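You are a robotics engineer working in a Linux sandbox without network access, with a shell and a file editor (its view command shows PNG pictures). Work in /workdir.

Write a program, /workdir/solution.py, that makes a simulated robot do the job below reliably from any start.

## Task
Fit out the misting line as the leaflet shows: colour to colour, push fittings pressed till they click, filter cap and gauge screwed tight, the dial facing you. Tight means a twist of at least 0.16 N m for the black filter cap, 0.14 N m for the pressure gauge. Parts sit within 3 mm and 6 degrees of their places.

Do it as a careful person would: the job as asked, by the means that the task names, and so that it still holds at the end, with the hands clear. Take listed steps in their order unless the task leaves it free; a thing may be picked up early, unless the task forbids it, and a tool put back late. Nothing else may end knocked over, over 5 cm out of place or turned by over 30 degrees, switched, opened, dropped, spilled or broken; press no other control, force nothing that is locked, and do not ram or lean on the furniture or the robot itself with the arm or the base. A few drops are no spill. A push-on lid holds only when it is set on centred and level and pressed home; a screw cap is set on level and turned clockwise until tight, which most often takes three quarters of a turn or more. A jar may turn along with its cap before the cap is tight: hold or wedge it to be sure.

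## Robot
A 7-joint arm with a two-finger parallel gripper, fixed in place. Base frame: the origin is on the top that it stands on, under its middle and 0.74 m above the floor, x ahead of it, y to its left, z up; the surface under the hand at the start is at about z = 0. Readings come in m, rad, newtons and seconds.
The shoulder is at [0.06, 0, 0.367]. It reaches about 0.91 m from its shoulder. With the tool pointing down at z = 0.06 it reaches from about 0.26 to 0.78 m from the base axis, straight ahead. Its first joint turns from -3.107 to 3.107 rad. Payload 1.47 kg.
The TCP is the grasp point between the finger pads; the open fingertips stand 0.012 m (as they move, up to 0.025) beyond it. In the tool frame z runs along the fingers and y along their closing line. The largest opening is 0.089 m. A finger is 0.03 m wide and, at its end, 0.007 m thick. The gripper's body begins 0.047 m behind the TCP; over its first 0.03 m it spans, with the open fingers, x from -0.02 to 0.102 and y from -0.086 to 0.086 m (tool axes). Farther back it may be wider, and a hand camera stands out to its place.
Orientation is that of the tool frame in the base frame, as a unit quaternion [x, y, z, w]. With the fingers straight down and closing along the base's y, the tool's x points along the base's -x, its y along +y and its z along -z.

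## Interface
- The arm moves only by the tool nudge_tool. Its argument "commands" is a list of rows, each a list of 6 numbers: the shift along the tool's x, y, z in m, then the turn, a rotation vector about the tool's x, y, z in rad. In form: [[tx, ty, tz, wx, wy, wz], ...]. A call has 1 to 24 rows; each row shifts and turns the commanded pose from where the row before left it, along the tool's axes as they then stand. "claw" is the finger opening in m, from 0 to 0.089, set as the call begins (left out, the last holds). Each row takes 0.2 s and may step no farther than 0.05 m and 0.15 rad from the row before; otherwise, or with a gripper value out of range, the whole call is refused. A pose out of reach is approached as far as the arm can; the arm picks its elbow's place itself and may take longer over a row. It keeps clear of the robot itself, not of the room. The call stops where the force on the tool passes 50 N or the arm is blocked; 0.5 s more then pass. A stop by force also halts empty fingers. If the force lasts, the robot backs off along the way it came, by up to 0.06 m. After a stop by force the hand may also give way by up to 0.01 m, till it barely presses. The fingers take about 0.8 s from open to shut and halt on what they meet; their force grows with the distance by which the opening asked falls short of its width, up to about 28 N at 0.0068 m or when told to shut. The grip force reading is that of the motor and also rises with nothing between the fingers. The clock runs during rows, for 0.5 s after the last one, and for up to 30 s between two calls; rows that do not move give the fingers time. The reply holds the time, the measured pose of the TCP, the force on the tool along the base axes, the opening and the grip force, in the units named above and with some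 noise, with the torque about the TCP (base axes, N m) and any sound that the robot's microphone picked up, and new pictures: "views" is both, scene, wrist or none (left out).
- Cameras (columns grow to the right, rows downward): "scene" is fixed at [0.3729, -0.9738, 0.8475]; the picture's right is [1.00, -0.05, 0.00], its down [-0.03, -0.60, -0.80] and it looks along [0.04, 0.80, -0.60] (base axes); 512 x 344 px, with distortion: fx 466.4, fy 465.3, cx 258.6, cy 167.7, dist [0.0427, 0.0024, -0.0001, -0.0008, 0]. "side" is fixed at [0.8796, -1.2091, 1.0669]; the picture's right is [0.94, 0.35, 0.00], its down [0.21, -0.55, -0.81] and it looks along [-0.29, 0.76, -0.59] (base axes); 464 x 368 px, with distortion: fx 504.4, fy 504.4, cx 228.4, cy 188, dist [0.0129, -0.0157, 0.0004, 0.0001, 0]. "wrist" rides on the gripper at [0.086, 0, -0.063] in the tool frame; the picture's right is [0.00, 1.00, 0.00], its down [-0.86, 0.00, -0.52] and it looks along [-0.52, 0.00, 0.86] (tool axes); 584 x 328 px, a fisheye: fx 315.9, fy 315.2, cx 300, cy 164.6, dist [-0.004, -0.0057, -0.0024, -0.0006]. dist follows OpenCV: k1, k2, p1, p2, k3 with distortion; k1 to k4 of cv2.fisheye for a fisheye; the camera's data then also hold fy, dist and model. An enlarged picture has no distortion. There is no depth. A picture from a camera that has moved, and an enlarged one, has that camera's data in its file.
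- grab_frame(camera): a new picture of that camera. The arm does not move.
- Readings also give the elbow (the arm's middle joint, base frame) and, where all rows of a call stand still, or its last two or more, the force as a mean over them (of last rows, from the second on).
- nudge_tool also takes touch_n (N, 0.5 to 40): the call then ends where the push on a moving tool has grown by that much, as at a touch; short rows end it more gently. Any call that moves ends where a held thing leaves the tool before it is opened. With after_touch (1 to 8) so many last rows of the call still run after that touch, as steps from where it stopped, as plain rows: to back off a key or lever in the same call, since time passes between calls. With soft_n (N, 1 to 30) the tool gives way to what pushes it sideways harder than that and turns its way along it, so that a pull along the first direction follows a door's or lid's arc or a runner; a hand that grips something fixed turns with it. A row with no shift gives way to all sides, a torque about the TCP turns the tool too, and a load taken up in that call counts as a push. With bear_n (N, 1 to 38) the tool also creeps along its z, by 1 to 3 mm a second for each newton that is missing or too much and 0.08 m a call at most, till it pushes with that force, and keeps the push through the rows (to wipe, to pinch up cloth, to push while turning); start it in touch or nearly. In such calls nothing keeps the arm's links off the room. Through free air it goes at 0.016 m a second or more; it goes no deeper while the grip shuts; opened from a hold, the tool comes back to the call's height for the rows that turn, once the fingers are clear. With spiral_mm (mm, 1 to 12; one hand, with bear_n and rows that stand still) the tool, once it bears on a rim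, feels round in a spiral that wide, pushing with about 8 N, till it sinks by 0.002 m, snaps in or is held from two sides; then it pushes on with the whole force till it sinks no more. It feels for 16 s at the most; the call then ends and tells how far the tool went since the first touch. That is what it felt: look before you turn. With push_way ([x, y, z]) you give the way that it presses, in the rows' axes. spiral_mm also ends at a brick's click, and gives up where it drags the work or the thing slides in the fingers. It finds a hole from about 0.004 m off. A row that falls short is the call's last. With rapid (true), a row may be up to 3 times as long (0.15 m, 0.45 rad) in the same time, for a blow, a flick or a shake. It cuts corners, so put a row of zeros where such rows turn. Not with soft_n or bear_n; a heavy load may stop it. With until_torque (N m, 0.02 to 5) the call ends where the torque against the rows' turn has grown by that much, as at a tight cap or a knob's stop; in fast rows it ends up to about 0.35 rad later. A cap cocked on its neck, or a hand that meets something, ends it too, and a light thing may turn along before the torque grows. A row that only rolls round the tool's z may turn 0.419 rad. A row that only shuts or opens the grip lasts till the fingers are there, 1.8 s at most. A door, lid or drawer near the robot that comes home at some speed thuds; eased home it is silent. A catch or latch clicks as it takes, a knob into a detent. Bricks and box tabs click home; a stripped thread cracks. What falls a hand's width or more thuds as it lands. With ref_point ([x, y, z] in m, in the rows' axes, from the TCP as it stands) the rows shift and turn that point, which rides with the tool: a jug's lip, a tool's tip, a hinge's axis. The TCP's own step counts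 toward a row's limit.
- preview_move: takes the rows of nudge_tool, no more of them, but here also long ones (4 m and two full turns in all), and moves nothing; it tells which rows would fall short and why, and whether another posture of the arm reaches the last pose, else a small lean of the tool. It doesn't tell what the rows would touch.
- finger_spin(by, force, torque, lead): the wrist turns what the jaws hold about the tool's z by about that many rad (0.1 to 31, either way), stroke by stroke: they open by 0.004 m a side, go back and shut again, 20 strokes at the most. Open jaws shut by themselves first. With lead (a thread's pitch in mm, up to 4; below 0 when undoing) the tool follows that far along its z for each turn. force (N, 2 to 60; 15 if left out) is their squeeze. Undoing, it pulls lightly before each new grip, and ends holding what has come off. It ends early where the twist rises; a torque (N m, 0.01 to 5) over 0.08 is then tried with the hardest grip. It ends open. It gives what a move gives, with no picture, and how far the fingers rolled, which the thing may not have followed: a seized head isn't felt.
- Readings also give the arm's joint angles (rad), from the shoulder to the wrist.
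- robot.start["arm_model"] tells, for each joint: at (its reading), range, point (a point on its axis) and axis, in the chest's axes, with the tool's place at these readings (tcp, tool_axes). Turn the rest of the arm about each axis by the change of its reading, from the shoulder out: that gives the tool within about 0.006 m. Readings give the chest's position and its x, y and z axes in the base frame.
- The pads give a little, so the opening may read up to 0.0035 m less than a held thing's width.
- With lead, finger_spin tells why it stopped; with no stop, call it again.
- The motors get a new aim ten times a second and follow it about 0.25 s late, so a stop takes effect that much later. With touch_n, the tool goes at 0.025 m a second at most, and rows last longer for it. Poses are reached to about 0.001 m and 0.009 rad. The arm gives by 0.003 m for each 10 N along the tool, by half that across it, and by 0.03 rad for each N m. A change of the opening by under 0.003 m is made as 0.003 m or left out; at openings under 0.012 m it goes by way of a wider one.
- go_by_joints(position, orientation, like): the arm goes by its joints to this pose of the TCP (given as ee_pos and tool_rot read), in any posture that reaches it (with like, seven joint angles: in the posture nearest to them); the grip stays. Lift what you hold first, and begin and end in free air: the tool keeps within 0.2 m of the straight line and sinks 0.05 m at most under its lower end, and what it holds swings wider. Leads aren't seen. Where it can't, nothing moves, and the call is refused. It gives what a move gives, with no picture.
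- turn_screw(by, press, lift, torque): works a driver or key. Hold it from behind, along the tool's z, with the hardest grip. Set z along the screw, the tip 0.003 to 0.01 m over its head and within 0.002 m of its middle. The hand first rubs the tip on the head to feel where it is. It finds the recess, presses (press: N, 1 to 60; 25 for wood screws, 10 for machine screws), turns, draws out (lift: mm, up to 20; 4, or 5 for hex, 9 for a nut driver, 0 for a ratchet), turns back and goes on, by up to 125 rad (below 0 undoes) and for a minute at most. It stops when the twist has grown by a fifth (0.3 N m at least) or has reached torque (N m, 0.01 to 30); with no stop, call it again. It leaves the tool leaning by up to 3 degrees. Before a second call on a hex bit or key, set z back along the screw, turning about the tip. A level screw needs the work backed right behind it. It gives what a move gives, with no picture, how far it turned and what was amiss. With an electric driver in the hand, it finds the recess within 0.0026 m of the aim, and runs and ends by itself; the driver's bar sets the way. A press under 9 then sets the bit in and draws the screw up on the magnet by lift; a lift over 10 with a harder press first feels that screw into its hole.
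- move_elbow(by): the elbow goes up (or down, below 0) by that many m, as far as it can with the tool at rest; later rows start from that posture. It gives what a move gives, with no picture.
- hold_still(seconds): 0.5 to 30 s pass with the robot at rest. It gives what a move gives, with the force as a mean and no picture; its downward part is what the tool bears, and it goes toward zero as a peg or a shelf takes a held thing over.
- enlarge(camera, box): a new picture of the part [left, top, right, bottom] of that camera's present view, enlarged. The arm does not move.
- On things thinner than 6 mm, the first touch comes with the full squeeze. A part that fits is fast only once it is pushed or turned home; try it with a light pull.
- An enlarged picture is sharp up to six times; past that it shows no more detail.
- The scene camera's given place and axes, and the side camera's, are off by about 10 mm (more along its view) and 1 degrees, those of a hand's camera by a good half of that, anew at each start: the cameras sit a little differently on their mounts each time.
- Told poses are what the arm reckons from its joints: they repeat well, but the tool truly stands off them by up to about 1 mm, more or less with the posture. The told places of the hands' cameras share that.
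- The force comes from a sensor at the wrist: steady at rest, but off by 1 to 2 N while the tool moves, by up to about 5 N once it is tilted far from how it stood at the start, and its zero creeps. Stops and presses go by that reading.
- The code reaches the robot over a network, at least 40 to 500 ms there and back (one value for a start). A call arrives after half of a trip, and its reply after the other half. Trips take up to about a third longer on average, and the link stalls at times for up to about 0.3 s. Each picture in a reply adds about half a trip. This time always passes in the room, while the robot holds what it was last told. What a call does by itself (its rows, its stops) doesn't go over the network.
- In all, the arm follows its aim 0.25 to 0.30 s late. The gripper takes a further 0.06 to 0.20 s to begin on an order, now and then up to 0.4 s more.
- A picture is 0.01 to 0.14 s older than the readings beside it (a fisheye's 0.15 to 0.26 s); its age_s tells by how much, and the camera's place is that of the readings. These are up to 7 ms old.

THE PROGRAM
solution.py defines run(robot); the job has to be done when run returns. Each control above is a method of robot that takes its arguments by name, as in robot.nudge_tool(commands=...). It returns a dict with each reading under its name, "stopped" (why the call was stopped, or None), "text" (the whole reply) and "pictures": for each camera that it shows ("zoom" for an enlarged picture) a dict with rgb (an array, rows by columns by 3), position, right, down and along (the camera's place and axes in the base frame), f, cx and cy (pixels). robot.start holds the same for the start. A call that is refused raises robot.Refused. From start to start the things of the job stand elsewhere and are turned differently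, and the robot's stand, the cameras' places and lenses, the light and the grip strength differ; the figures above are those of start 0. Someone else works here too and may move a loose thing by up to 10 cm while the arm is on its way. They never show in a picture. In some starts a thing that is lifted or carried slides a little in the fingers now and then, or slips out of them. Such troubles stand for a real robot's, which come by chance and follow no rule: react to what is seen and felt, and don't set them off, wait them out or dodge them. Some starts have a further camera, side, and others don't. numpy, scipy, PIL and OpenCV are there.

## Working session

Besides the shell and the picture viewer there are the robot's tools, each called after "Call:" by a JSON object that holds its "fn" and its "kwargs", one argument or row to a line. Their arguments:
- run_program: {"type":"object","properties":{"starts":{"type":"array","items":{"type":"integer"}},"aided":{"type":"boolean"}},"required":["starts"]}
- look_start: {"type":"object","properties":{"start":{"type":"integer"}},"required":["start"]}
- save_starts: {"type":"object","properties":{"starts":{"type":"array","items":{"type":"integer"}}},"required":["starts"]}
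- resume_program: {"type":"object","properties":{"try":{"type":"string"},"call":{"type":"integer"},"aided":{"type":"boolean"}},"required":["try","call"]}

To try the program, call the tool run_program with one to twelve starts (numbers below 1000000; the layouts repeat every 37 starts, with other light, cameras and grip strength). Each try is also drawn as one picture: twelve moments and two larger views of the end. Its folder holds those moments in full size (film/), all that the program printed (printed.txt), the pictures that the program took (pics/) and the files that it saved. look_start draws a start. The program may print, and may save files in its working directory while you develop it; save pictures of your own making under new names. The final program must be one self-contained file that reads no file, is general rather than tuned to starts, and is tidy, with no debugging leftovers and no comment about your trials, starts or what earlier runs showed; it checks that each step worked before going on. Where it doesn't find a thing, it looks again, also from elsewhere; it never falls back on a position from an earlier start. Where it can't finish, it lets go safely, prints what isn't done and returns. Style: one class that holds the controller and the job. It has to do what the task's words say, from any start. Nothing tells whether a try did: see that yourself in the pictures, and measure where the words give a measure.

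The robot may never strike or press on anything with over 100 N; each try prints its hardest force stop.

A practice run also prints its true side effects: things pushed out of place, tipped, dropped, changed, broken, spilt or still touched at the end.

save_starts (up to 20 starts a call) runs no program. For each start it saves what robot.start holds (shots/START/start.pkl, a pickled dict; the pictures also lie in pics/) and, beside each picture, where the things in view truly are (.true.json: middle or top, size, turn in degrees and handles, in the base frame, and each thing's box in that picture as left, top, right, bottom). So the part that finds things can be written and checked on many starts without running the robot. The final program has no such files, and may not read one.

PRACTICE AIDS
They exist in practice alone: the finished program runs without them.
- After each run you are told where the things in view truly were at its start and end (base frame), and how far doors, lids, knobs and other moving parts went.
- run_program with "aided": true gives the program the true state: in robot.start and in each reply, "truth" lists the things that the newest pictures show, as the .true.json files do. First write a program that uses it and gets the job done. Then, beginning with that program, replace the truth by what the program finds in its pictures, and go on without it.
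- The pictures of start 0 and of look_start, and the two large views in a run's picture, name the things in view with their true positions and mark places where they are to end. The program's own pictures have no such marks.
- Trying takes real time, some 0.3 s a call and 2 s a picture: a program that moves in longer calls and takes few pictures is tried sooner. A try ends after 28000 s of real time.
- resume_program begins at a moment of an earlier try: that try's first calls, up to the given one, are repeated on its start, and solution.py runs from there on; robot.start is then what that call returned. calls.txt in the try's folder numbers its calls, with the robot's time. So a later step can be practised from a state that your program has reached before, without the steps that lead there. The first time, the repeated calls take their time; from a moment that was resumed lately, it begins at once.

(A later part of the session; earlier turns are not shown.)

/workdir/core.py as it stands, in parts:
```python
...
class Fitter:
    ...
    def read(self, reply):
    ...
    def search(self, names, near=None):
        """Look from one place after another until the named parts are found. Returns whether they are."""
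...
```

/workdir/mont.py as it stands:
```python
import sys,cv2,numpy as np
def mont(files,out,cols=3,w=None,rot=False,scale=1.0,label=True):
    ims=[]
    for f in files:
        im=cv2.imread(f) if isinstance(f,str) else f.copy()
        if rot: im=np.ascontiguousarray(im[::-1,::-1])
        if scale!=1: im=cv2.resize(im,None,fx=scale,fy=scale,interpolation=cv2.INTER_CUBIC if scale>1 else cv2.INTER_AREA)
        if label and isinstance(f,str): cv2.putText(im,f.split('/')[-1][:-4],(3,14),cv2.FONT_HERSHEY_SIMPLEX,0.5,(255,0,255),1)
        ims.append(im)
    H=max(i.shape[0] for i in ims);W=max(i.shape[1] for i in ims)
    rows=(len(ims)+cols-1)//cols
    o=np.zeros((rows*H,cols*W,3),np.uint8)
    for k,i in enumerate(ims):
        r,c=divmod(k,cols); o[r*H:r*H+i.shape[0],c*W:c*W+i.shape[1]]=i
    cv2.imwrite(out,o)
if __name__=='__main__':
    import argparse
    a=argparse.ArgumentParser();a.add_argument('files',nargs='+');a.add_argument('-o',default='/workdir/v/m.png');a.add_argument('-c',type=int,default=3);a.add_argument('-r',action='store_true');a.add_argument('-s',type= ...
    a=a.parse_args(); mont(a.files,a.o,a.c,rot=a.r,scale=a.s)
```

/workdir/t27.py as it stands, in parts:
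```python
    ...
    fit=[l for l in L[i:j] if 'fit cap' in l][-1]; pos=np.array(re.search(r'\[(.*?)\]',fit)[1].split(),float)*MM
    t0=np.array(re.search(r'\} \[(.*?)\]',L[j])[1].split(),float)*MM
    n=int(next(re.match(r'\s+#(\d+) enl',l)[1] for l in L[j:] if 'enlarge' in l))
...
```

```bash
cd /workdir && sed -n '/> fit gauge/,/> fit knob/p' runs/039_start539/log.txt > /tmp/g.txt; grep -n -E "^(> (screw_in|face_dial|loosen|sight_dial|press)|! fasten)" /tmp/g.txt | awk '{printf "%s %s; ",$1,$2}' | cut -c1-1500; echo; cat lv.py; grep -n "gauge" /tmp/g.txt | grep "fit gauge" | sed -n 8,30p
```

```text
171:> screw_in; 172:> sight_dial; 191:> face_dial; 192:> loosen; 301:> press; 321:> sight_dial; 335:! fasten; 338:> screw_in; 339:> sight_dial; 354:> face_dial; 355:> loosen; 564:> press; 586:> sight_dial; 600:! fasten; 603:> screw_in; 604:> sight_dial; 618:> face_dial; 619:> loosen; 822:> press; 843:> sight_dial; 857:! fasten; 860:> screw_in; 861:> sight_dial; 874:> face_dial; 875:> loosen; 990:> loosen; 1095:> press; 1115:> sight_dial; 1131:! fasten; 1134:> screw_in; 1135:> sight_dial; 1150:> face_dial; 1151:> loosen; 1335:> press; 1358:> sight_dial; 1375:! fasten; 1378:> screw_in; 1379:> sight_dial; 1392:> face_dial; 1393:> loosen; 1594:> press; 1618:> sight_dial; 1636:! fasten; 1639:> screw_in; 1640:> sight_dial; 1655:> face_dial; 1656:> loosen; 1858:> press; 1881:> sight_dial; 1897:! fasten; 1900:> screw_in; 1901:> sight_dial; 1914:> face_dial; 1915:> loosen; 2101:> press; 2125:> sight_dial; 

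"""compact log viewer: lv.py run start from_regex [n] [k-th hit] [after_regex] ; env T=1 keeps torques"""
import sys,re,os
L=open('/workdir/runs/%s_start%s/log.txt'%(sys.argv[1].zfill(3),sys.argv[2])).read().split('\n')
j=[i for i,l in enumerate(L) if re.search(sys.argv[6],l)][0] if len(sys.argv)>6 else 0
hits=[i for i,l in enumerate(L) if i>=j and re.search(sys.argv[3],l)]
n=int(sys.argv[4]) if len(sys.argv)>4 else 40; k=int(sys.argv[5]) if len(sys.argv)>5 else 0
i=hits[k]; rng=L[i:i+4*n] if n>0 else L[max(0,i+4*n):i+1]
out=[]
for l in rng:
    if re.match(r'(> (route|travel|scan|inspect)|<)',l) or 'grab_frame' in l or 'enlarge' in l: continue
    l=re.sub(r"'push_way': \[.*?\], ","",l); l=re.sub(r"stopped in row (\d+): (.{0,34}).*?(\{|$)",lambda m:"STOP "+('' if 'changed by' in m[2] else m[2])+m[3],l)
    if not os.environ.get('T'): l=re.sub(r"(F \[.*?\]) \[.*?\]",r"\1",l)
    l=re.sub(r"'sum': \[(.*?)\]",lambda m:'['+','.join('%g'%round(float(x),1 if k<3 else 0) for k,x in enumerate(m[1].split(','))).replace('-0,','0,')+']',l)
    l=re.sub(r"op 0\.0(\d\d)(\d?)",r"op\1.\2",l); l=re.sub(r"(\d\.\d\d)\d+",r"\1",l)
    l=re.sub(r" t\d+ nudge"," n",l); l=re.sub(r" t\d+ go_by.*?\}"," J",l); l=l.replace("'","").replace(", ",",").replace("  "," ").replace("0,0,0,0,0,0","still").replace(",0,0,0]","]").replace(",0,0,-0]","]").replace('touch_n: ','t')
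    out.append(l.strip()[:170])
print('\n'.join(out[:n] if n>0 else out[n:]))
65:    fit gauge m0.77 s0.84 [ 370.5 -327.7   55.6] [0.763 0.643 0.066]
86:    fit gauge m0.88 s0.90 [ 371.2 -328.3   10. ] [ 0.761  0.648 -0.009]
96:    fit gauge m0.79 s0.76 [ 372.4 -328.     9.8] [ 0.759  0.651 -0.01 ]
97:    fit gauge m0.81 s0.79 [ 372.  -327.7    8.9] [ 0.76   0.65  -0.017]
113:    fit gauge m0.84 s0.78 [ 371.7 -328.3   11.4] [ 0.758  0.652 -0.014]
121:    fit gauge m0.84 s0.84 [ 371.3 -327.9   39.2] [ 0.759  0.651 -0.02 ]
147:    fit gauge m0.74 s0.82 [282.4  48.8  83.9] [-0.003  0.002  1.   ]
152:    fit gauge m0.74 s0.81 [281.3  47.8  76.8] [-0.004  0.002  1.   ]
189:    fit gauge m0.65 s0.86 [281.6  48.   57.8] [-0.002 -0.002  1.   ]
333:    fit gauge m0.75 s0.77 [281.6  48.3  53.9] [0.003 0.001 1.   ]
352:    fit gauge m0.77 s0.81 [281.5  48.3  53.8] [ 0.005 -0.     1.   ]
598:    fit gauge m0.75 s0.78 [281.7  48.3  54.1] [ 0.003 -0.001  1.   ]
616:    fit gauge m0.77 s0.81 [281.6  48.2  53.8] [ 0.005 -0.001  1.   ]
855:    fit gauge m0.79 s0.80 [281.5  48.2  53.8] [ 0.004 -0.     1.   ]
872:    fit gauge m0.74 s0.78 [281.6  48.3  53.7] [ 0.004 -0.001  1.   ]
1129:    fit gauge m0.79 s0.82 [281.6  48.2  53.7] [0.005 0.001 1.   ]
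1148:    fit gauge m0.75 s0.81 [281.6  48.4  53.8] [ 0.005 -0.     1.   ]
1373:    fit gauge m0.76 s0.80 [281.3  48.6  53.9] [0.006 0.    1.   ]
1390:    fit gauge m0.75 s0.80 [281.2  48.6  54. ] [0.007 0.    1.   ]
1634:    fit gauge m0.76 s0.79 [281.5  48.3  54. ] [0.005 0.002 1.   ]
1653:    fit gauge m0.76 s0.80 [281.5  48.4  53.8] [0.006 0.    1.   ]
1895:    fit gauge m0.75 s0.80 [281.2  48.4  53.9] [0.006 0.    1.   ]
1912:    fit gauge m0.75 s0.80 [281.5  48.5  54.1] [0.005 0.001 1.   ]
```

```bash
cd /workdir && cat > gl.py <<'P'
"""compact view of the gauge's screwing: gl.py run start"""
import sys,re,ast
L=open('runs/%s_start%s/log.txt'%(sys.argv[1].zfill(3),sys.argv[2])).read()
L=L[L.index('> fit gauge'):]; L=L[:L.find('> fit knob')].split('\n')
out='';small=0
for l in L:
    if l.startswith('> screw_in'): print(out); out='\nGO '
    elif l.startswith(('> loosen','> push','> press')): out+=' |'+l.split()[1][:4].upper()
    elif l.startswith(('DIAL','! fasten')): out+=' <'+l+'>'
    elif 'nudge' in l and out.startswith('\nGO') and 'PRES' not in out:
        o=ast.literal_eval(re.search(r'\{.*?\}',l).group(0)); s=o['sum']; z=float(re.search(r'\} \[(.*?)\]',l).group(1).split()[2]); op=float(re.search(r'op (\S+)',l).group(1))*1000
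        F=[ast.literal_eval(x) for x in re.search(r'F (\[.*?\]) (\[.*?\])',l).groups()]
        st='!' if 'stopped' in l else ''
        if o.get('claw')==0: out+=' g%d'%op
        elif o.get('claw'): out+=' o'
        elif abs(s[5])>45: out+=' r%d%s'%(round(s[5]*.0573),st)+('(f%d)'%F[0][2] if op<50 and abs(F[0][2])>3 else '')
        elif abs(s[5])>13: out+='.'
        elif abs(s[2]+4)<.05: out+=' L%s%.0f'%(st,z)
        elif abs(s[2])>.5 and op<50 and 'PUSH' in out[-30:]: out+=' z%.0f'%z
print(out)
P
python3 gl.py 39 539 | cut -c1-1200
```

```text
 |PUSH

GO  o |LOOS o r90 g18 L!121 r-11 L126 r-50 |PUSH z124 z124 z124 z124 r90(f-3) o r-180 g18 r115 r115 r43(f-3) o r-180 g18 r115 r68 o r-180 g18 r115 r68 o r-180 g18 r115 r58 o r-180 g18 r115 r68! o r-180 g18................ o |PRES |PUSH <! fasten its dial doesn't face the front>

GO  o |LOOS o r90 g18 L!117 r-11! L!117 r-23! L!117 r-34! L!117 r-46! L!117 r-57! L!117 r-69! L!117 r-80 L!117 r-92 L!117 r-31 L!118 o r180 g18 r-115(f-6) L!118 r-57 L!119 o r180 g18 r-115(f-4) L!118 r-65(f-3) L!119 o r180 g18 r-115 L!120 r-65 L!120 o r180 g18 r-115(f-5) L!120 r-57(f-4) L!121 o r180 g18 r-115 L!121 r-74 L127 r8 |PUSH z122 z122 z122 z123 r90(f-3) o g18 r115 r115 r43 o r-180 g18 r115 r69 o r-180 g18 r115 r68 o r-180 g18 r115 r58 o r-180 g18 r115 r68 o r-180 g18........... o |PRES |PUSH <! fasten its dial doesn't face the front>

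GO  o |LOOS o r90 g18 L!117 r-11! L!117 r-23! L!117 r-34! L!117 r-46! L!117 r-57! L!117 r-69(f-3) L!117 r-80(f-3) L!118 r-57(f-4) L!118 o r180 g18 r-103(f-4) L!118 r-77 L!119 o r180 g18 r-115(f-6) L!119 r-65 L!120 o r180 g18 r-115 L!120 r-57(f-6) L!120 o r180 g18 r-115 L!120 r-65(f-4) L!120 o r179 g18 r-115 L!121 r-65 L126 r5 |PUSH z122 z122 z122 z123 r90(f-3) o g18 r115 r115 r43 o r-180 g18 r115 r68 o r-180 g18 r115 r68 o r-180 g18 r115 r58 o r-180 g18 r115 r68!.. o r-180 g18.......... o |PRES |PUSH <! fasten its dial doesn't face the front>

GO  o |LOOS o r90 g18 L!116 r-11(f-3) L!116 r-23 L!117 r-34 L!117 r-46(f-4) L!117 r-57 L!117 r-35(f-4) L!117 o r180 g18 r-80(f-5) L!118 r-91 L!119 o r180 g18 r-103(f-4) L!119 r-76(f-4) L!120 o r180 g18 r-115(f-4) L!119 r-65(f-4) L!120 o r180 g18 r-115(f-3) L!120 r-65 L!120 o r180 g18 r-115(f-5) L!120 r-57 L126 r-9 |PUSH z123 z123 z122 z121 z121 z121 |LOOS o r180 g18 L125. |PUSH z121 z121 z121 z121 r90 o r-180 g18 r115 r115 r53 o r-180 g18 r115 r68 o r-180 g18 r115 r68 o r-180 g18 r115 r58 o r-180 g18 r115 r68!..... o r-180 g18.......... o |PRES |PUSH <! fasten its dial doesn't face the front>

GO  o |LOOS o r270 g18 L!117 r-11! L!117 r-23! L!117 r-34! L!117 r-46! L!117 r-57! L!117 r-69 L!117 r-80 L!117 r-92(f-3) L!118 r-85(f-3) L!118 o r180 g18 r-115 L!119 r-115(f-4) L!119 o r180 g18 r-115(f-4) L!119 r-65 L!120 o r180 g18 r-115(f-4) L!120 r-65 L!120 o r180 g18 r-115 L!121 r-57 L126 r-3 |PUSH z125 z124 z123 z122 z122 z122 r90 o g18 r115 r115 r63 o r-180 g18 r115 r65 o r-180 g18 r115 r65 o r-180 g18 r115 r65 o r-180 g18 r115 r68!.............. o |PRES |PUSH <! fasten its dial doesn't face the front>

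GO  o |LOOS o r270 g18 L!116 r-11! L!116 r-23! L!116 r-34! L!116 r-46! L!116 r-57! L!116 r-69! L!116 r-80 L!117 r-92 L!117 r-103(f-3) L!118 r-49(f-3) L!118 o r180 g18 r-115(f-4) L!119 r-92(f-3) L!119 o r180 g18 r-115(f-3) L!120 r-66(f-4) L!120 o r180 g18 r-115(f-3) L!121 r-65(f-4) L!121 o r180 g18 r-115(f-6) L!121 r-57(f-7) L!121 o r180 g18 r-115 L126 r108 |PUSH z120 z120 z120 z120 r90(f-3) o r-180 g18 r115 r115 r63 o r-180 g18 r115 r58 o r-181 g18 r115 r68 o r-180 g18 r115 r68 o r-180 g18 r115 r68!................ o |PRES |PUSH <! fasten its dial doesn't face the front>

GO  o |LOOS o r270 g18 L!116 r-11! L!116 r-23! L!116 r-34! L!116 r-46! L!116 r-57! L!116 r-69! L!116 r-80 L!117 r-92 L!117 r-103 L!118 r-50 L!118 o r180 g18 r-115(f-3) L!118 r-92 L!119 o r180 g18 r-115(f-3) L!119 r-65(f-4) L!120 o r180 g18 r-115(f-4) L!119 r-57(f-4) L!120 o r180 g18 r-115(f-5) L!121 r-65 L!121 o r180 g18 r-115 L126 r107 |PUSH z122 z122 z122 z122 r90 o r-180 g18 r115 r115 r64 o r-180 g18 r115 r58 o r-180 g18 r115 r68 o r-180 g18 r115 r68 o r-180 g18 r115 r68!.............. o |PRES |PUSH <! fasten its dial doesn't face the front>

GO  o |LOOS o r270 g18 L!118 r-11! L!118 r-23! L!118 r-34! L!118 r-46! L!118 r-57! L!118 r-69(f-3) L!118 r-80(f-3) L!118 r-92(f-4) L!118 r-86(f-3) L!119 o r180 g18 r-115(f-5) L!118 r-92(f-3) L!119 o r180 g18 r-115(f-4) L!120 r-65(f-3) L!120 o r180 g18 r-115(f-4) L!120 r-65 L!120 o r180 g18 r-115(f-6) L!121 r-66 L126. |PUSH z121 z121 z121 z121 r90(f-4) o g18 r115 r115 r64(f-4) o r-180 g18 r115 r59 o r-180 g18 r115 r68 o r-180 g18 r115 r68 o r-180 g18 r115 r68!................. o |PRES |PUSH
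```

```bash
cd /workdir && sed -n '321,352p' /tmp/g.txt | cut -c1-230 | grep -v -E "^(<|> (route|travel))"; ls runs/039_start539/ | grep gauge.jpg | tail -16 | tr '\n' ' '; python3 mont.py $(ls runs/039_start539/*gauge.jpg | tail -16 | awk 'NR==1 || NR%2==0') -c 5 -s 0.55
```

```text
> sight_dial
> hover gauge 0.063 0.058
  #543 t877 nudge {'sum': [0.1, -0.0, -20.0, 0.0, 0.0, 0.0]} [281.6  48.1 188.9] F [0.5, -0.1, 0.3] [0.01, 0.07, -0.02] op 0.0  
  #544 t879 go_by {'q': [-1.41, -0.543, 1.312, 2.642, -2.381, -0.813, -0.456], 'dq': 0.02} [281.1  48.  182.9] F [0.6, -0.2, 0.4] [0.05, 0.08, -0.01] op 0.0  
  #545 t881 go_by {'q': [-1.422, -0.499, 1.346, 2.641, -2.405, -0.77, -1.136], 'dq': 0.02} [281.6  47.8 177.1] F [0.5, -0.1, 0.5] [0.03, 0.07, -0.02] op 0.0  
  #546 t882 nudge {'sum': [-0.1, 0.1, 20.3, 0.0, 0.0, 0.0]} [281.7  48.2 156.8] F [0.6, -0.3, 0.5] [0.05, 0.09, -0.01] op 0.0  
  #547 t883 nudge {'claw': 0.058, 'sum': [0.0, 0.0, 0.0, 0.0, 0.0, 0.0]} [281.6  48.2 156.7] F [0.61, -0.15, 0.56] [0.04, 0.1, -0.02] op 0.058  
  #548 t886 nudge {'touch_n': 6, 'sum': [0.0, -0.3, 39.9, 0.0, 0.0, 0.0]} [281.3  48.3 117. ] F [0.5, -0.1, 0.4] [0.04, 0.09, -0.01] op 0.058  
  #549 enlarge [209, 132, 405, 328]
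    fit gauge m0.75 s0.77 [281.6  48.3  53.9] [0.003 0.001 1.   ]
! fasten its dial doesn't face the front
> fasten gauge
> screw_in gauge
> sight_dial
> hover gauge 0.063 0.058
  #550 t888 nudge {'sum': [0.1, 0.1, -60.0, 0.0, 0.0, 0.0]} [281.7  48.4 177.2] F [0.6, -0.1, 0.4] [0.03, 0.09, -0.02] op 0.058  
  #551 t889 go_by {'q': [-1.426, -0.506, 1.346, 2.641, -2.398, -0.775, -1.152], 'dq': 0.04} [281.9  48.3 177.2] F [0.9, -0.1, 0.4] [0.04, 0.13, 0.0] op 0.058  
  #552 t890 nudge {'sum': [0.4, -0.2, 20.4, 0.0, 0.0, 0.0]} [280.8  48.  157.3] F [0.6, 0.2, 0.4] [0.0, 0.1, -0.02] op 0.058  
  #553 t891 nudge {'claw': 0.058, 'sum': [0.0, 0.0, 0.0, 0.0, 0.0, 0.0]} [280.8  48.  157.4] F [0.44, 0.08, 0.53] [0.02, 0.06, -0.01] op 0.058  
  #554 t893 nudge {'touch_n': 6, 'sum': [-0.8, -0.5, 40.6, 0.0, 0.0, 0.0]} [281.6  47.4 115.8] F [0.6, 0.0, 0.5] [0.02, 0.1, -0.02] op 0.058  
  #555 t894 nudge {'touch_n': 6, 'sum': [-0.1, 0.2, -0.5, 0.0, 0.0, 0.0]} [281.8  47.5 115.9] F [0.8, 0.0, 0.5] [0.03, 0.12, -0.02] op 0.058  
  #556 t895 nudge {'touch_n': 6, 'sum': [-0.0, 0.2, -0.5, 0.0, 0.0, 0.0]} [282.   47.5 116.9] F [0.7, -0.1, 0.4] [0.02, 0.1, -0.01] op 0.058  
  #557 enlarge [212, 132, 408, 328]
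    fit gauge m0.77 s0.81 [281.5  48.3  53.8] [ 0.005 -0.     1.   ]
fit_0447_101_gauge.jpg fit_0549_102_gauge.jpg fit_0557_103_gauge.jpg fit_0745_104_gauge.jpg fit_0752_105_gauge.jpg fit_0933_106_gauge.jpg fit_0939_107_gauge.jpg fit_1131_108_gauge.jpg fit_1139_109_gauge.jpg fit_1311_110_gauge.jpg fit_1317_111_gauge.jpg fit_1505_112_gauge.jpg fit_1513_113_gauge.jpg fit_1699_114_gauge.jpg fit_1705_115_gauge.jpg fit_1878_116_gauge.jpg 
```

View /workdir/v/m.png

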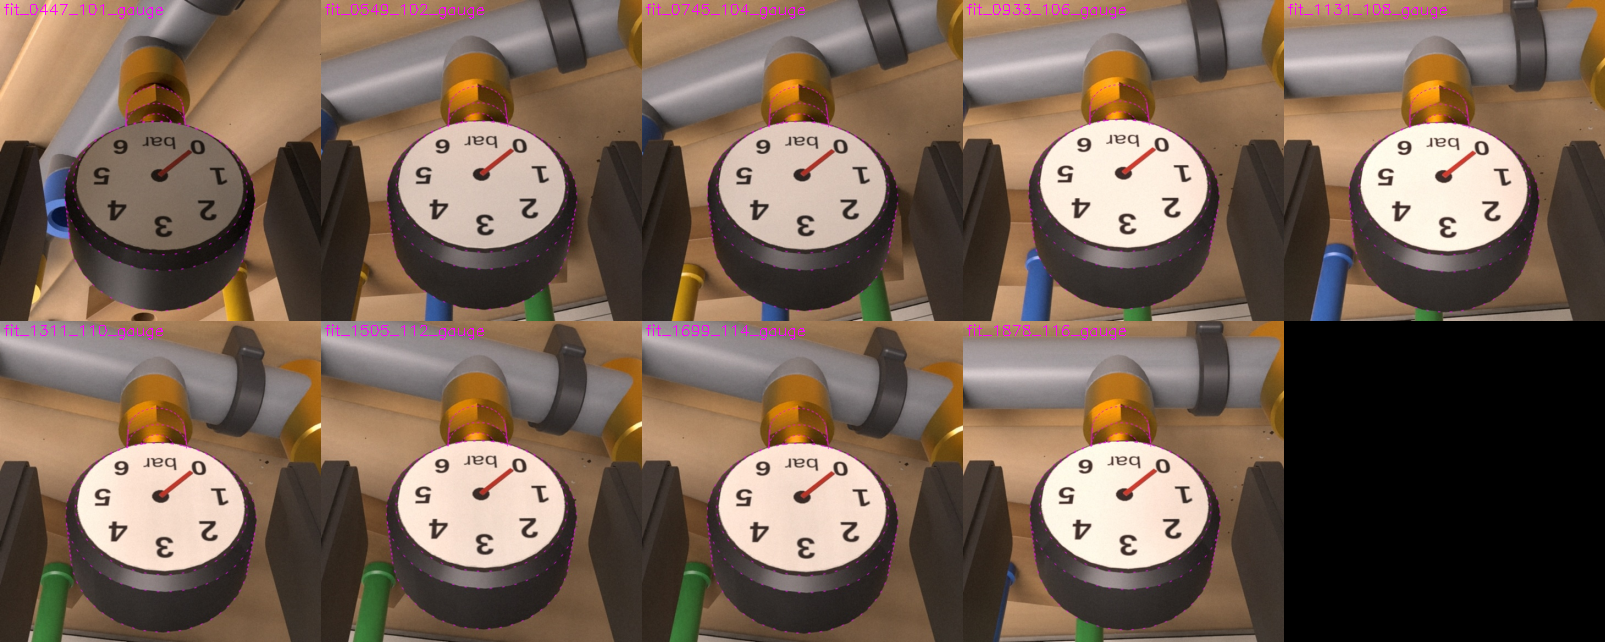

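```bash
cd /workdir && wc -l src/*.py core.py && cat build.sh && cat ed.py && sed -n 1,420p src/g_fitter.py
```

```text
   111 src/a_head.py
   148 src/b_solids.py
   174 src/c_models.py
   362 src/d_vision.py
   162 src/e_robot.py
   152 src/f_grasps.py
   982 src/g_fitter.py
  2091 core.py
  4182 total
#!/bin/bash
cd /workdir; python3 - <<'P'
import glob
open('core.py','w').write(''.join(open(f).read() for f in sorted(glob.glob('src/[a-z]_*.py'))).rstrip()+'\n')
P
python3 lint.py
G='src/g_fitter.py'
def sub(old,new,path=G):
    s=open(path).read(); assert s.count(old)==1,(path,s.count(old),old); open(path,'w').write(s.replace(old,new))
def between(a,b,new,path=G):
    s=open(path).read(); i=s.index(a); j=s.index(b,i) if b else len(s); open(path,'w').write(s[:i]+new+s[j:])
# ---------------------------------------------------------------- the job

HOVER = 0.05
WIDE = {"cap": 0.064, "gauge": 0.058}
TIGHT = 0.3
STILL = [0.0] * 6
SURVEY = [0.06 * EAST + 0.42 * heading(angle) for angle in (0.7, 0, -0.7)]
# Where the camera looks for loose parts, in the line's frame, and from how high.
LOOKOUTS = [(x, y, height) for height in (0.5, 0.35) for y in (0.05, -0.17) for x in (-0.25, 0.25, 0)]
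# For calibration: the first of three ports in view, from how far, at what lean and from which side.
SIGHTINGS = [(3, 0.5, 0, 0), (0, 0.22, 0, 0), (2, 0.26, 0.5, 0), (4, 0.26, 0.6, -np.pi / 2), (0, 0.26, 0.6, np.pi / 2),
             (2, 0.26, 0.6, np.pi), (3, 0.22, 0, np.pi), (3, 0.5, 0, np.pi)]
# How far a thing may be off its guessed pose: three shifts and three turns.
LEVEL = [3 * MM, 3 * MM, 0, 0, 0, 0]
UPRIGHT = [2 * MM, 2 * MM, 0.7 * MM, 0, 0, 0]
RESTING = [3 * MM, 3 * MM, 0.3 * MM, 0.01, 0.01, 0.2]
LEANING = [3 * MM, 3 * MM, 3 * MM, 0.12, 0.12, 0.2]
STANDING = [2 * MM, 2 * MM, MM, 0.02, 0.02, 0.2]
PINCHED = [2 * MM, 0.5 * MM, 2 * MM, 0.02, 0.08, 0.02]


def slab(height):
    return [block((-2000, -2000, 0), (2000, 2000, height / MM), step=2000)]


def floats(values):
    return [float(value) for value in values]


class Fitter:
    """Drives the robot, keeps what is known of the bench and fits the parts. Mishaps are RuntimeErrors."""

    def __init__(self, robot):
        self.robot = robot
        self.held, self.clicks = None, 0
        self.read(robot.start)
        self.idle = self.wrench
        self.lens = make_view(robot.start["pictures"]["wrist"])
        self.mount = inverse(self.tool) @ self.lens.told
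        self.correction, self.balance = np.eye(4), 1
        self.line = self.leaflet = None
        self.fixed, self.board, self.holder = [], [], []
        self.unseen = slab(0.28)
        self.places = {}
        self.fitted = []
        self.last_seen, self.doubted, self.mishaps, self.tried_grasps, self.wound = None, None, 0, [], False
        self.lean, self.stroke, self.dial_allowance = 0.0, 0.0, 0.0
        self.chance = np.random.default_rng(0)

    def things(self, *without):
        """The solids of all that is known to stand on the bench, but for the named parts."""
        return self.fixed + self.board + self.holder + self.solids(set(self.places) - set(without))

    def solids(self, names):
        return [solid for name in sorted(names) for solid in placed(SHAPES[name], self.places[name])]

    def note_line(self, line):
        self.line, self.board = line, placed(BOARD, line)
        self.fixed = placed(PIPE + CLAMPS + SURROUNDS, line) + placed(LEAFLET, self.leaflet)
        self.places.update({name: line @ shift(x * MM, 0, 0) for name, x in PORTS.items()})

    # ------------------------------------------------------------ moving

    def read(self, reply):
        self.tool = pose(Rotation.from_quat(reply["tool_rot"]).as_matrix(), reply["ee_pos"])
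        self.joints, self.opening = np.array(reply["joint angles"]), reply["opening"]
        self.wrench = np.r_[reply.get("mean force", reply["wrist_force"]), reply["ft_torque"]]
        self.allowed = reply.get("joints allow a turn about the tool's z of", (2 * np.pi, -2 * np.pi))
        self.short = any(key.startswith("out of reach") for key in reply)
        self.clicks += any(sound in str(reply.get("heard")) for sound in ("snap", "click"))
        if self.held and self.opening < 2 * MM:
            self.held, self.last_seen = None, self.tool[:3, 3]
            raise RuntimeError("it has slipped out of the fingers")
        return reply["stopped"]

    def nudge(self, rows, **options):
        return self.read(self.robot.nudge_tool(commands=[floats(row) for row in rows], **options))

    def claw(self, opening):
        for _ in range(3):
            if not self.nudge([STILL], claw=float(opening)) and self.opening > opening - 3.5 * MM:
                return

    def glide(self, target, pace=0.03, **options):
        """Move in a straight line, by pace each row; returns why the move was stopped, if it was."""
        step = twist(inverse(self.tool) @ target)
        count = int(max(np.linalg.norm(step[:3]) / pace, np.linalg.norm(step[3:]) / 0.12)) + 1
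        rows = [np.r_[step[:3] @ turn(step[3:] * k / count)[:3, :3], step[3:]] / count for k in range(count)] + [STILL]
        for first in range(0, len(rows), 24):
            stopped = self.nudge(rows[first:first + 24], **options)
            if stopped:
                return stopped

    def approach(self, target, point=np.zeros(3), gain=1.0, **options):
        """Move through free air to bring a point of the tool to where target puts it. Returns what it misses by."""
        miss = carry(target, point) - carry(self.tool, point)
        # A joint overshoots whenever it reverses, so the slightest turns are left out.
        aligned = np.linalg.norm(twist(inverse(self.tool) @ target)[3:]) < 0.012
        if self.glide(shift(gain * miss) @ self.tool if aligned else target, **options):
            raise RuntimeError("the hand met something")
        return np.linalg.norm(carry(target, point) - carry(self.tool, point))

    def settle(self, target, within=0.6 * MM, **options):
        miss = np.linalg.norm(target[:3, 3] - self.tool[:3, 3])
        for _ in range(3):
            miss = self.approach(target, gain=0.5 if miss < 1.5 * MM else 1, **options)
            if miss < within:
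                return
        if miss > within + 2 * MM:
            raise RuntimeError("a pose is out of reach")

    def rise(self, height, **options):
        return self.glide(shift(0, 0, height) @ self.tool, **options)

    def gaps(self, joints, obstacles):
        """How far the arm, the hand and its load keep off things in each of these postures."""
        points = hand_points(round(min(self.opening, FULL_OPENING) / MM))[0][::3]
        if self.held:
            points = np.vstack([points, carry(self.held.frame, hull_points(SHAPES[self.held.name])[::9])])
        hand = distance(obstacles + STAND + POST + BENCH, carry_each(tool_frames(joints), points), 0.03)
        return np.minimum(hand.min(1), arm_gaps(joints, obstacles) + 0.01)

    def overhead(self, frame, joints):
        """The lowest pose straight above frame from which the arm can swing clear of loose things, and its joints."""
        frames = np.array([shift(0, 0, height) @ frame for height in np.arange(0, 0.27, 0.02)])
        angles, miss = moved_joints(joints, frames)
        things = self.things() + self.unseen
        reached = np.logical_and.accumulate(np.r_[True, ((miss < 1e-3) & np.isfinite(strain(angles, things)))[1:]])
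        clear = self.gaps(angles[reached], things + slab(0.125)) > 0.022
        index = clear.argmax() if clear.any() else reached.sum() - 1
        return frames[index], angles[index]

    def route(self, first, last, detour):
        """Postures between which the joints can run evenly with nothing in the way."""
        for height in (0.125, 0.07, 0.0):
            things = self.things() + self.unseen + slab(height)
            need = min(0.02, self.gaps(np.array([first, last]), things).min() - 0.003)
            for attempt in range(detour, 150 if need > 0.008 or not height else 0):
                vias = first + np.linspace(0, 1, 2 + min(attempt, 1 + attempt % 2))[1:-1, None] * (last - first)
                if attempt % 4 == 3:
                    vias = np.array([first, last])
                    vias[:, [1, 3]] += self.chance.uniform(0, min(attempt / 40, 1)) * ([0, 1.5] - vias[:, [1, 3]])
                elif attempt:
                    vias += self.chance.normal(0, min(attempt / 100, 0.7), vias.shape)
                    raised = shift(0, 0, self.chance.uniform(0, 0.25)) @ tool_frames(vias)
                    vias = np.clip(solve_joints(raised, vias, 4, 0)[0], *(JOINT_RANGES.T + [[0.15], [-0.15]]))
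                path = np.vstack([first, vias, last])
                if all(self.gaps(np.vstack([np.linspace(a, b, 2 + int(abs(b - a).max() / pitch))
                                            for a, b in zip(path, path[1:])]), things).min() > need
                       for pitch in (0.4, 0.05)):
                    return path
        raise RuntimeError("no free way for the arm")

    def travel(self, frame, joints):
        """Rise, swing over to above frame and come down to it."""
        above, _ = self.overhead(self.tool, self.joints)
        if above[2, 3] > self.tool[2, 3] + MM and self.glide(above):
            raise RuntimeError("the hand is caught")
        last = self.overhead(frame, joints)[1]
        for detour in (0, 20, 30, 40):
            path = self.route(self.joints, last, detour)
            try:
                for a, b in zip(path, path[1:]):
                    for angles in np.linspace(a, b, 2 + int(abs(b - a).max() / 0.8))[1:]:
                        self.swing(angles)
            except self.robot.Refused:
                continue
            return self.settle(frame, 2 * MM)
        raise RuntimeError("the arm refuses the way")

    def swing(self, joints, splits=3):
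        """Go to a posture by the joints, in shorter steps if the robot refuses."""
        frame = tool_frames(joints)[0]
        quaternion = Rotation.from_matrix(frame[:3, :3]).as_quat()
        try:
            reply = self.robot.go_by_joints(position=floats(frame[:3, 3]), orientation=floats(quaternion),
                                            like=floats(joints))
        except self.robot.Refused:
            if not splits:
                raise
            self.swing((self.joints + joints) / 2, splits - 1)
            return self.swing(joints, splits - 1)
        if self.read(reply):
            raise RuntimeError("the arm was stopped on its way")

    # ------------------------------------------------------------ looking

    def view_of(self, picture):
        view = make_view(picture, self.correction, self.balance)
        view.tool = view.told @ inverse(self.mount)
        view.hand = placed(hand_shape(round(min(self.opening, FULL_OPENING) / MM))[:-2], view.tool)
        return view

    def wide(self):
        view = self.view_of(self.robot.grab_frame(camera="wrist")["pictures"]["wrist"])
        load = placed(SHAPES[self.held.name], view.tool @ self.held.frame) if self.held else []
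        view.hidden = covered(view, view.hand + load)
        return view

    def lens_at(self, tool):
        return SimpleNamespace(**{**vars(self.lens), "frame": tool @ self.mount @ self.correction})

    def screens(self, view, *without):
        """The solids that may hide the named things in a view."""
        return self.things(*without) + view.hand + STAND

    def shown(self, name, view):
        """The share of a part that a view should show."""
        points = carry(self.places[name], hull_points(SHAPES[name])[::25])
        clear = in_sight(points, view.frame[:3, 3], self.screens(view, name))
        return np.mean(clear & framed(view, project(view, points), 10))

    def zoom(self, point, half):
        """An enlarged view of what lies within half of a point, or None if the camera doesn't see the point."""
        lens = self.lens_at(self.tool)
        pixel, size = project(lens, point), np.array(lens.rgb.shape[1::-1])
        if not framed(lens, pixel):
            return None
        side = int(np.clip(2 * half * pixels_per_metre(lens, point), 80, size[1]))
        corner = np.clip(pixel - side / 2, 0, size - side).astype(int)
        box = [int(edge) for edge in (*corner, *(corner + side))]
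        return self.view_of(self.robot.enlarge(camera="wrist", box=box)["pictures"]["zoom"])

    def look_at(self, point, reach, lean=0.0, sides=None, without=()):
        """Bring the camera to reach from a point, leaning from the vertical towards the best of sides."""
        sides = spaced(0, 2 * np.pi, 0.4) if sides is None else sides
        cameras = [aimed(-np.cos(lean) * UP - np.sin(lean) * heading(side), heading(side - np.pi / 2), point)
                   for side in sides]
        frames = np.array([camera @ shift(0, 0, -reach) @ inverse(self.mount) for camera in cameras])
        things = self.things() + self.unseen
        joints, cost = postures(frames, things, self.joints)
        cost += 0.04 * abs(joints - self.joints).sum(1)
        cost += [2 * ~in_sight(point[None] + 0.01 * UP, eye, self.things(*without) + STAND)[0]
                 for eye in (frames @ self.mount)[:, :3, 3]]
        cost[self.gaps(joints, things) < 0.025] = np.inf
        for k in np.argsort(cost)[:min(3, np.isfinite(cost).sum())]:
            with suppress(RuntimeError):
                self.travel(frames[k], joints[k])
                return True
        return False

    def survey(self):
        """Find the line and the leaflet from high up."""
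        views = []
        for point in sorted(SURVEY, key=lambda p: p[1] * -np.sign(self.tool[1, 3])) + [
                0.06 * EAST + r * heading(angle) for r in (0.5, 0.3) for angle in (-1.1, -0.35, 0.35, 1.1)]:
            if self.look_at(point, 0.55, sides=bearing(point - 0.06 * EAST) + np.array([0, np.pi])):
                views.append(self.wide())
            if len(views) >= len(SURVEY):
                self.balance = white_balance([view.rgb for view in views])
                for view in views:
                    view.balance, view.cache = self.balance, {}
                line = find_line(views)
                if line is not None:
                    self.leaflet, self.unseen = find_leaflet(views, line), slab(0.12)
                    return self.note_line(line)
        raise RuntimeError("the line is not to be seen")

    def calibrate(self):
        """Find how the camera truly sits on the hand, and the line's exact pose, by sighting the ports all round."""
        shots, away = [], bearing(self.line[:3, 1])
        for first, reach, lean, side in SIGHTINGS:
            names = list(PORTS)[first:first + 3]
            middle = top_of(names[1], self.places[names[1]])
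            if self.look_at(middle, reach, lean, away + side + np.linspace(-0.9, 0.9, 7), names):
                view = self.zoom(middle, 0.095)
                shots += [(view, name) for name in names]
        for radius in (0.016, 0.003):
            sightings = []
            for view, name in shots:
                view.frame = view.told @ self.correction
                fit = best_fit(SHAPES[name], [self.places[name]], view, self.screens(view, name), radius, LEVEL)
                if fit.merit > 0.55:
                    point = top_of(name, shift(PORTS[name] * MM, 0, 0))
                    sightings.append((view, point, project(view, top_of(name, fit.frame))))
            if len(sightings) < 9:
                raise RuntimeError("the ports are not to be made out")
            self.correction, line = camera_correction(sightings, self.line)
            self.note_line(line)

    def resting_fit(self, name, view, pixel, radius):
        """The best fit among all the ways in which a part can rest with its middle near a pixel."""
        def amend(frame):
            spot, rest = project(view, carry(frame, middle)), frame
            for _ in range(3):
                move = on_level(view, spot, carry(rest, middle)[2]) - carry(frame, middle)
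                rest = settled(name, shift(move * [1, 1, 0]) @ frame, self.board + self.holder)
            if distance(walls, carry(rest, hull_points(SHAPES[name])[::7]), MM).min() > -4 * MM:
                return rest

        middle, walls = middle_of(name), self.fixed + self.solids(list(PORTS) + self.fitted)
        guesses = [shift(on_level(view, pixel, carry(frame, middle)[2]) - carry(frame, middle)) @ frame
                   for frame in rest_poses(name)]
        spread = LEANING if name == "gauge" else RESTING
        return best_fit(SHAPES[name], guesses, view, walls + view.hand + STAND, radius, spread, amend=amend)

    def measure(self, name):
        """Correct a loose part's pose from an enlarged view. Returns the view, or None if the part isn't there."""
        frame = self.places[name]
        view = self.zoom(centre_of(name, frame), length_of(name) / 2 + 0.018)
        if view:
            fit = best_fit(SHAPES[name], [frame], view, self.screens(view, name), 0.008, RESTING)
            if fit.merit < 0.82:
                rival = self.resting_fit(name, view, project(view, carry(frame, middle_of(name))), 0.014)
                fit = rival if rival.rank > fit.rank + 0.04 else fit
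            if fit.merit > 0.5:
                self.places[name] = like(name, fit.frame, frame)
                return view

    def leans(self, name):
        """Whether a loose part may rest on something other than the bench."""
        frame = self.places[name]
        gap = distance(self.things(name), carry(frame, hull_points(SHAPES[name])[::3]), 2 * MM).min()
        return gap < 2 * MM and not in_holder(name, frame)

    def examine(self, name):
        """Measure a loose part from two sides, for it may lie askew."""
        views, sides = [], spaced(0, 2 * np.pi, 0.4)
        for _ in range(2):
            if self.look_at(centre_of(name, self.places[name]), 0.24, 0.45, sides, [name]):
                views.append(self.measure(name))
                sides = sides[np.cos(sides - bearing(-(self.tool @ self.mount)[:3, 2])) < 0.1]
        if views and not any(views):
            self.lose(name, "it is not where it was")
        if len(views) > 1 and all(views):
            frame, sights = self.places[name], [(view, self.screens(view, name)) for view in views]
            fitted, _ = refine(SHAPES[name], frame, sights, LEANING, shift(centre_of(name, frame)))
            self.places[name] = like(name, fitted, frame)

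    def lose(self, name, reason):
        """Forget where a part is, so that it will be looked for."""
        if name in self.fitted:
            self.fitted.remove(name)
        self.last_seen = centre_of(name, self.places.pop(name))
        raise RuntimeError(reason)

    def scan(self):
        """Forget loose parts that are gone and pick out those that are missing, in a wide view that is returned."""
        view = self.wide()
        loose = [name for name in PARTS if name not in self.fitted and not (self.held and self.held.name == name)]
        for name in [name for name in loose if name in self.places and self.shown(name, view) > 0.7]:
            if np.linalg.norm((self.places[name] - view.frame)[:3, 3]) < 0.33:
                score, _ = slide_search(SHAPES[name], self.places[name], view, self.screens(view, name), 3 * MM)
                if score < 0.45 and not self.measure(name):
                    del self.places[name]
        for paint in dict.fromkeys(PARTS[name].paint for name in loose if name not in self.places):
            names = [name for name in loose if PARTS[name].paint == paint]
            pixels = spots(view, paint, 0.045 if paint == "black" else 0.022, self.explained(view))
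            points = on_level(view, pixels, 0.02)
            near = (abs(carry(inverse(self.line), points)[:, :2]) < [0.6, 0.42]).all(1) & (points[:, 0] > -0.08)
            for pixel in pixels[near & framed(view, pixels, 12)][:len(names) + 2]:
                if any(name not in self.places for name in names) and not self.explained(view)[pixel[1], pixel[0]]:
                    self.identify(names, view, pixel)
        return view

    def explained(self, view):
        """The mask of the pixels that show known things other than wood."""
        solids = [solid for solid in self.things() if solid.section is not None or 0.03 < solid.bounds[1, 2] < 1]
        return covered(view, solids + STAND + POST) | view.hidden

    def identify(self, names, wide, pixel):
        """See which of the named parts shows at a pixel of a wide view, and note its pose."""
        point = on_level(wide, pixel, 0.02)
        view = self.zoom(point, 0.065)
        fits = {name: self.resting_fit(name, view, project(view, point), 0.025) for name in names if view}
        name = max(fits, key=lambda name: fits[name].rank, default=None)
        if name and fits[name].merit > (0.75 if name in self.places else 0.55):
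            self.places[name] = fits[name].frame
            self.note_holder()

    def note_holder(self):
        """The holder lies under the risers for as long as two of them stand in it."""
        standing = [(50 * MM * offset, self.places[name][:3, 3]) for offset, name in
                    ((-1, "green riser"), (0, "blue riser"), (1, "yellow riser"))
                    if name in self.places and name not in self.fitted and self.places[name][2, 2] > 0.9]
        if len(standing) > 1:
            (near, first), (far, last) = standing[0], standing[-1]
            if abs(np.linalg.norm(last - first) - (far - near)) < 6 * MM:
                self.holder = placed(HOLDER, level_pose(*first[:2], bearing(last - first)) @ shift(-near, 0, 0))

    def search(self, names, near=None):
        """Look from one place after another until the named parts are found. Returns whether they are."""
        points = [(carry(self.line, [x, y, 0]), height) for x, y, height in LOOKOUTS]
        for point, height in ([] if near is None else [(near * [1, 1, 0], 0.35)]) + points:
            if self.look_at(point, height):
                self.scan()
            if all(name in self.places for name in names):
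                return True
        return False

    # ------------------------------------------------------------ carrying

    def seat(self, name, above=0.0):
        return self.line @ shift(0, 0, above) @ PARTS[name].seat

    def bench_table(self, name, grasps, poses):
        return stances(name, grasps, poses, self.things(name), BENCH, self.joints, HOVER)

    def line_table(self, name, grasps, leeway=0.0):
        part = PARTS[name]
        return stances(name, grasps, spun(self.seat(name, part.rest + leeway)), self.things(name, part.base),
                       self.solids([part.base]), self.joints, part.travel + 0.02)

    def resting_places(self, name):
        """Some of the ways in which a part can rest on a free spot of the bench."""
        points = carry(self.line, [(x, y, 0.01) for x in spaced(-0.1, 0.4, 0.03) for y in spaced(-0.17, 0.14, 0.03)])
        room = distance(self.things(name) + STAND, points, 0.11) - 0.3 * abs(np.linalg.norm(points, axis=1) - 0.5)
        room += self.chance.uniform(0, 3 * MM * self.mishaps, len(points))
        rests = rest_poses(name)
        rests = [frame for frame in rests if frame[2, 2] > 0.9 and frame[2, 3] < MM] + rests[::1 + len(rests) // 8]
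        return [shift(points[room.argmax()] * [1, 1, 0]) @ frame for frame in rests]

    def layovers(self, name, onward):
        """Resting poses on a free spot of the bench, each with the cost of going on to the line from there."""
        grasps, poses = grasps_of(name), []
        for rest in self.resting_places(name):
            cost, _ = cheapest(grasps, self.bench_table(name, grasps, twins(name, rest)), onward, patience=10)
            poses += [(frame, min(cost, 15) + extra) for frame, extra in twins(name, rest)]
        return poses
```

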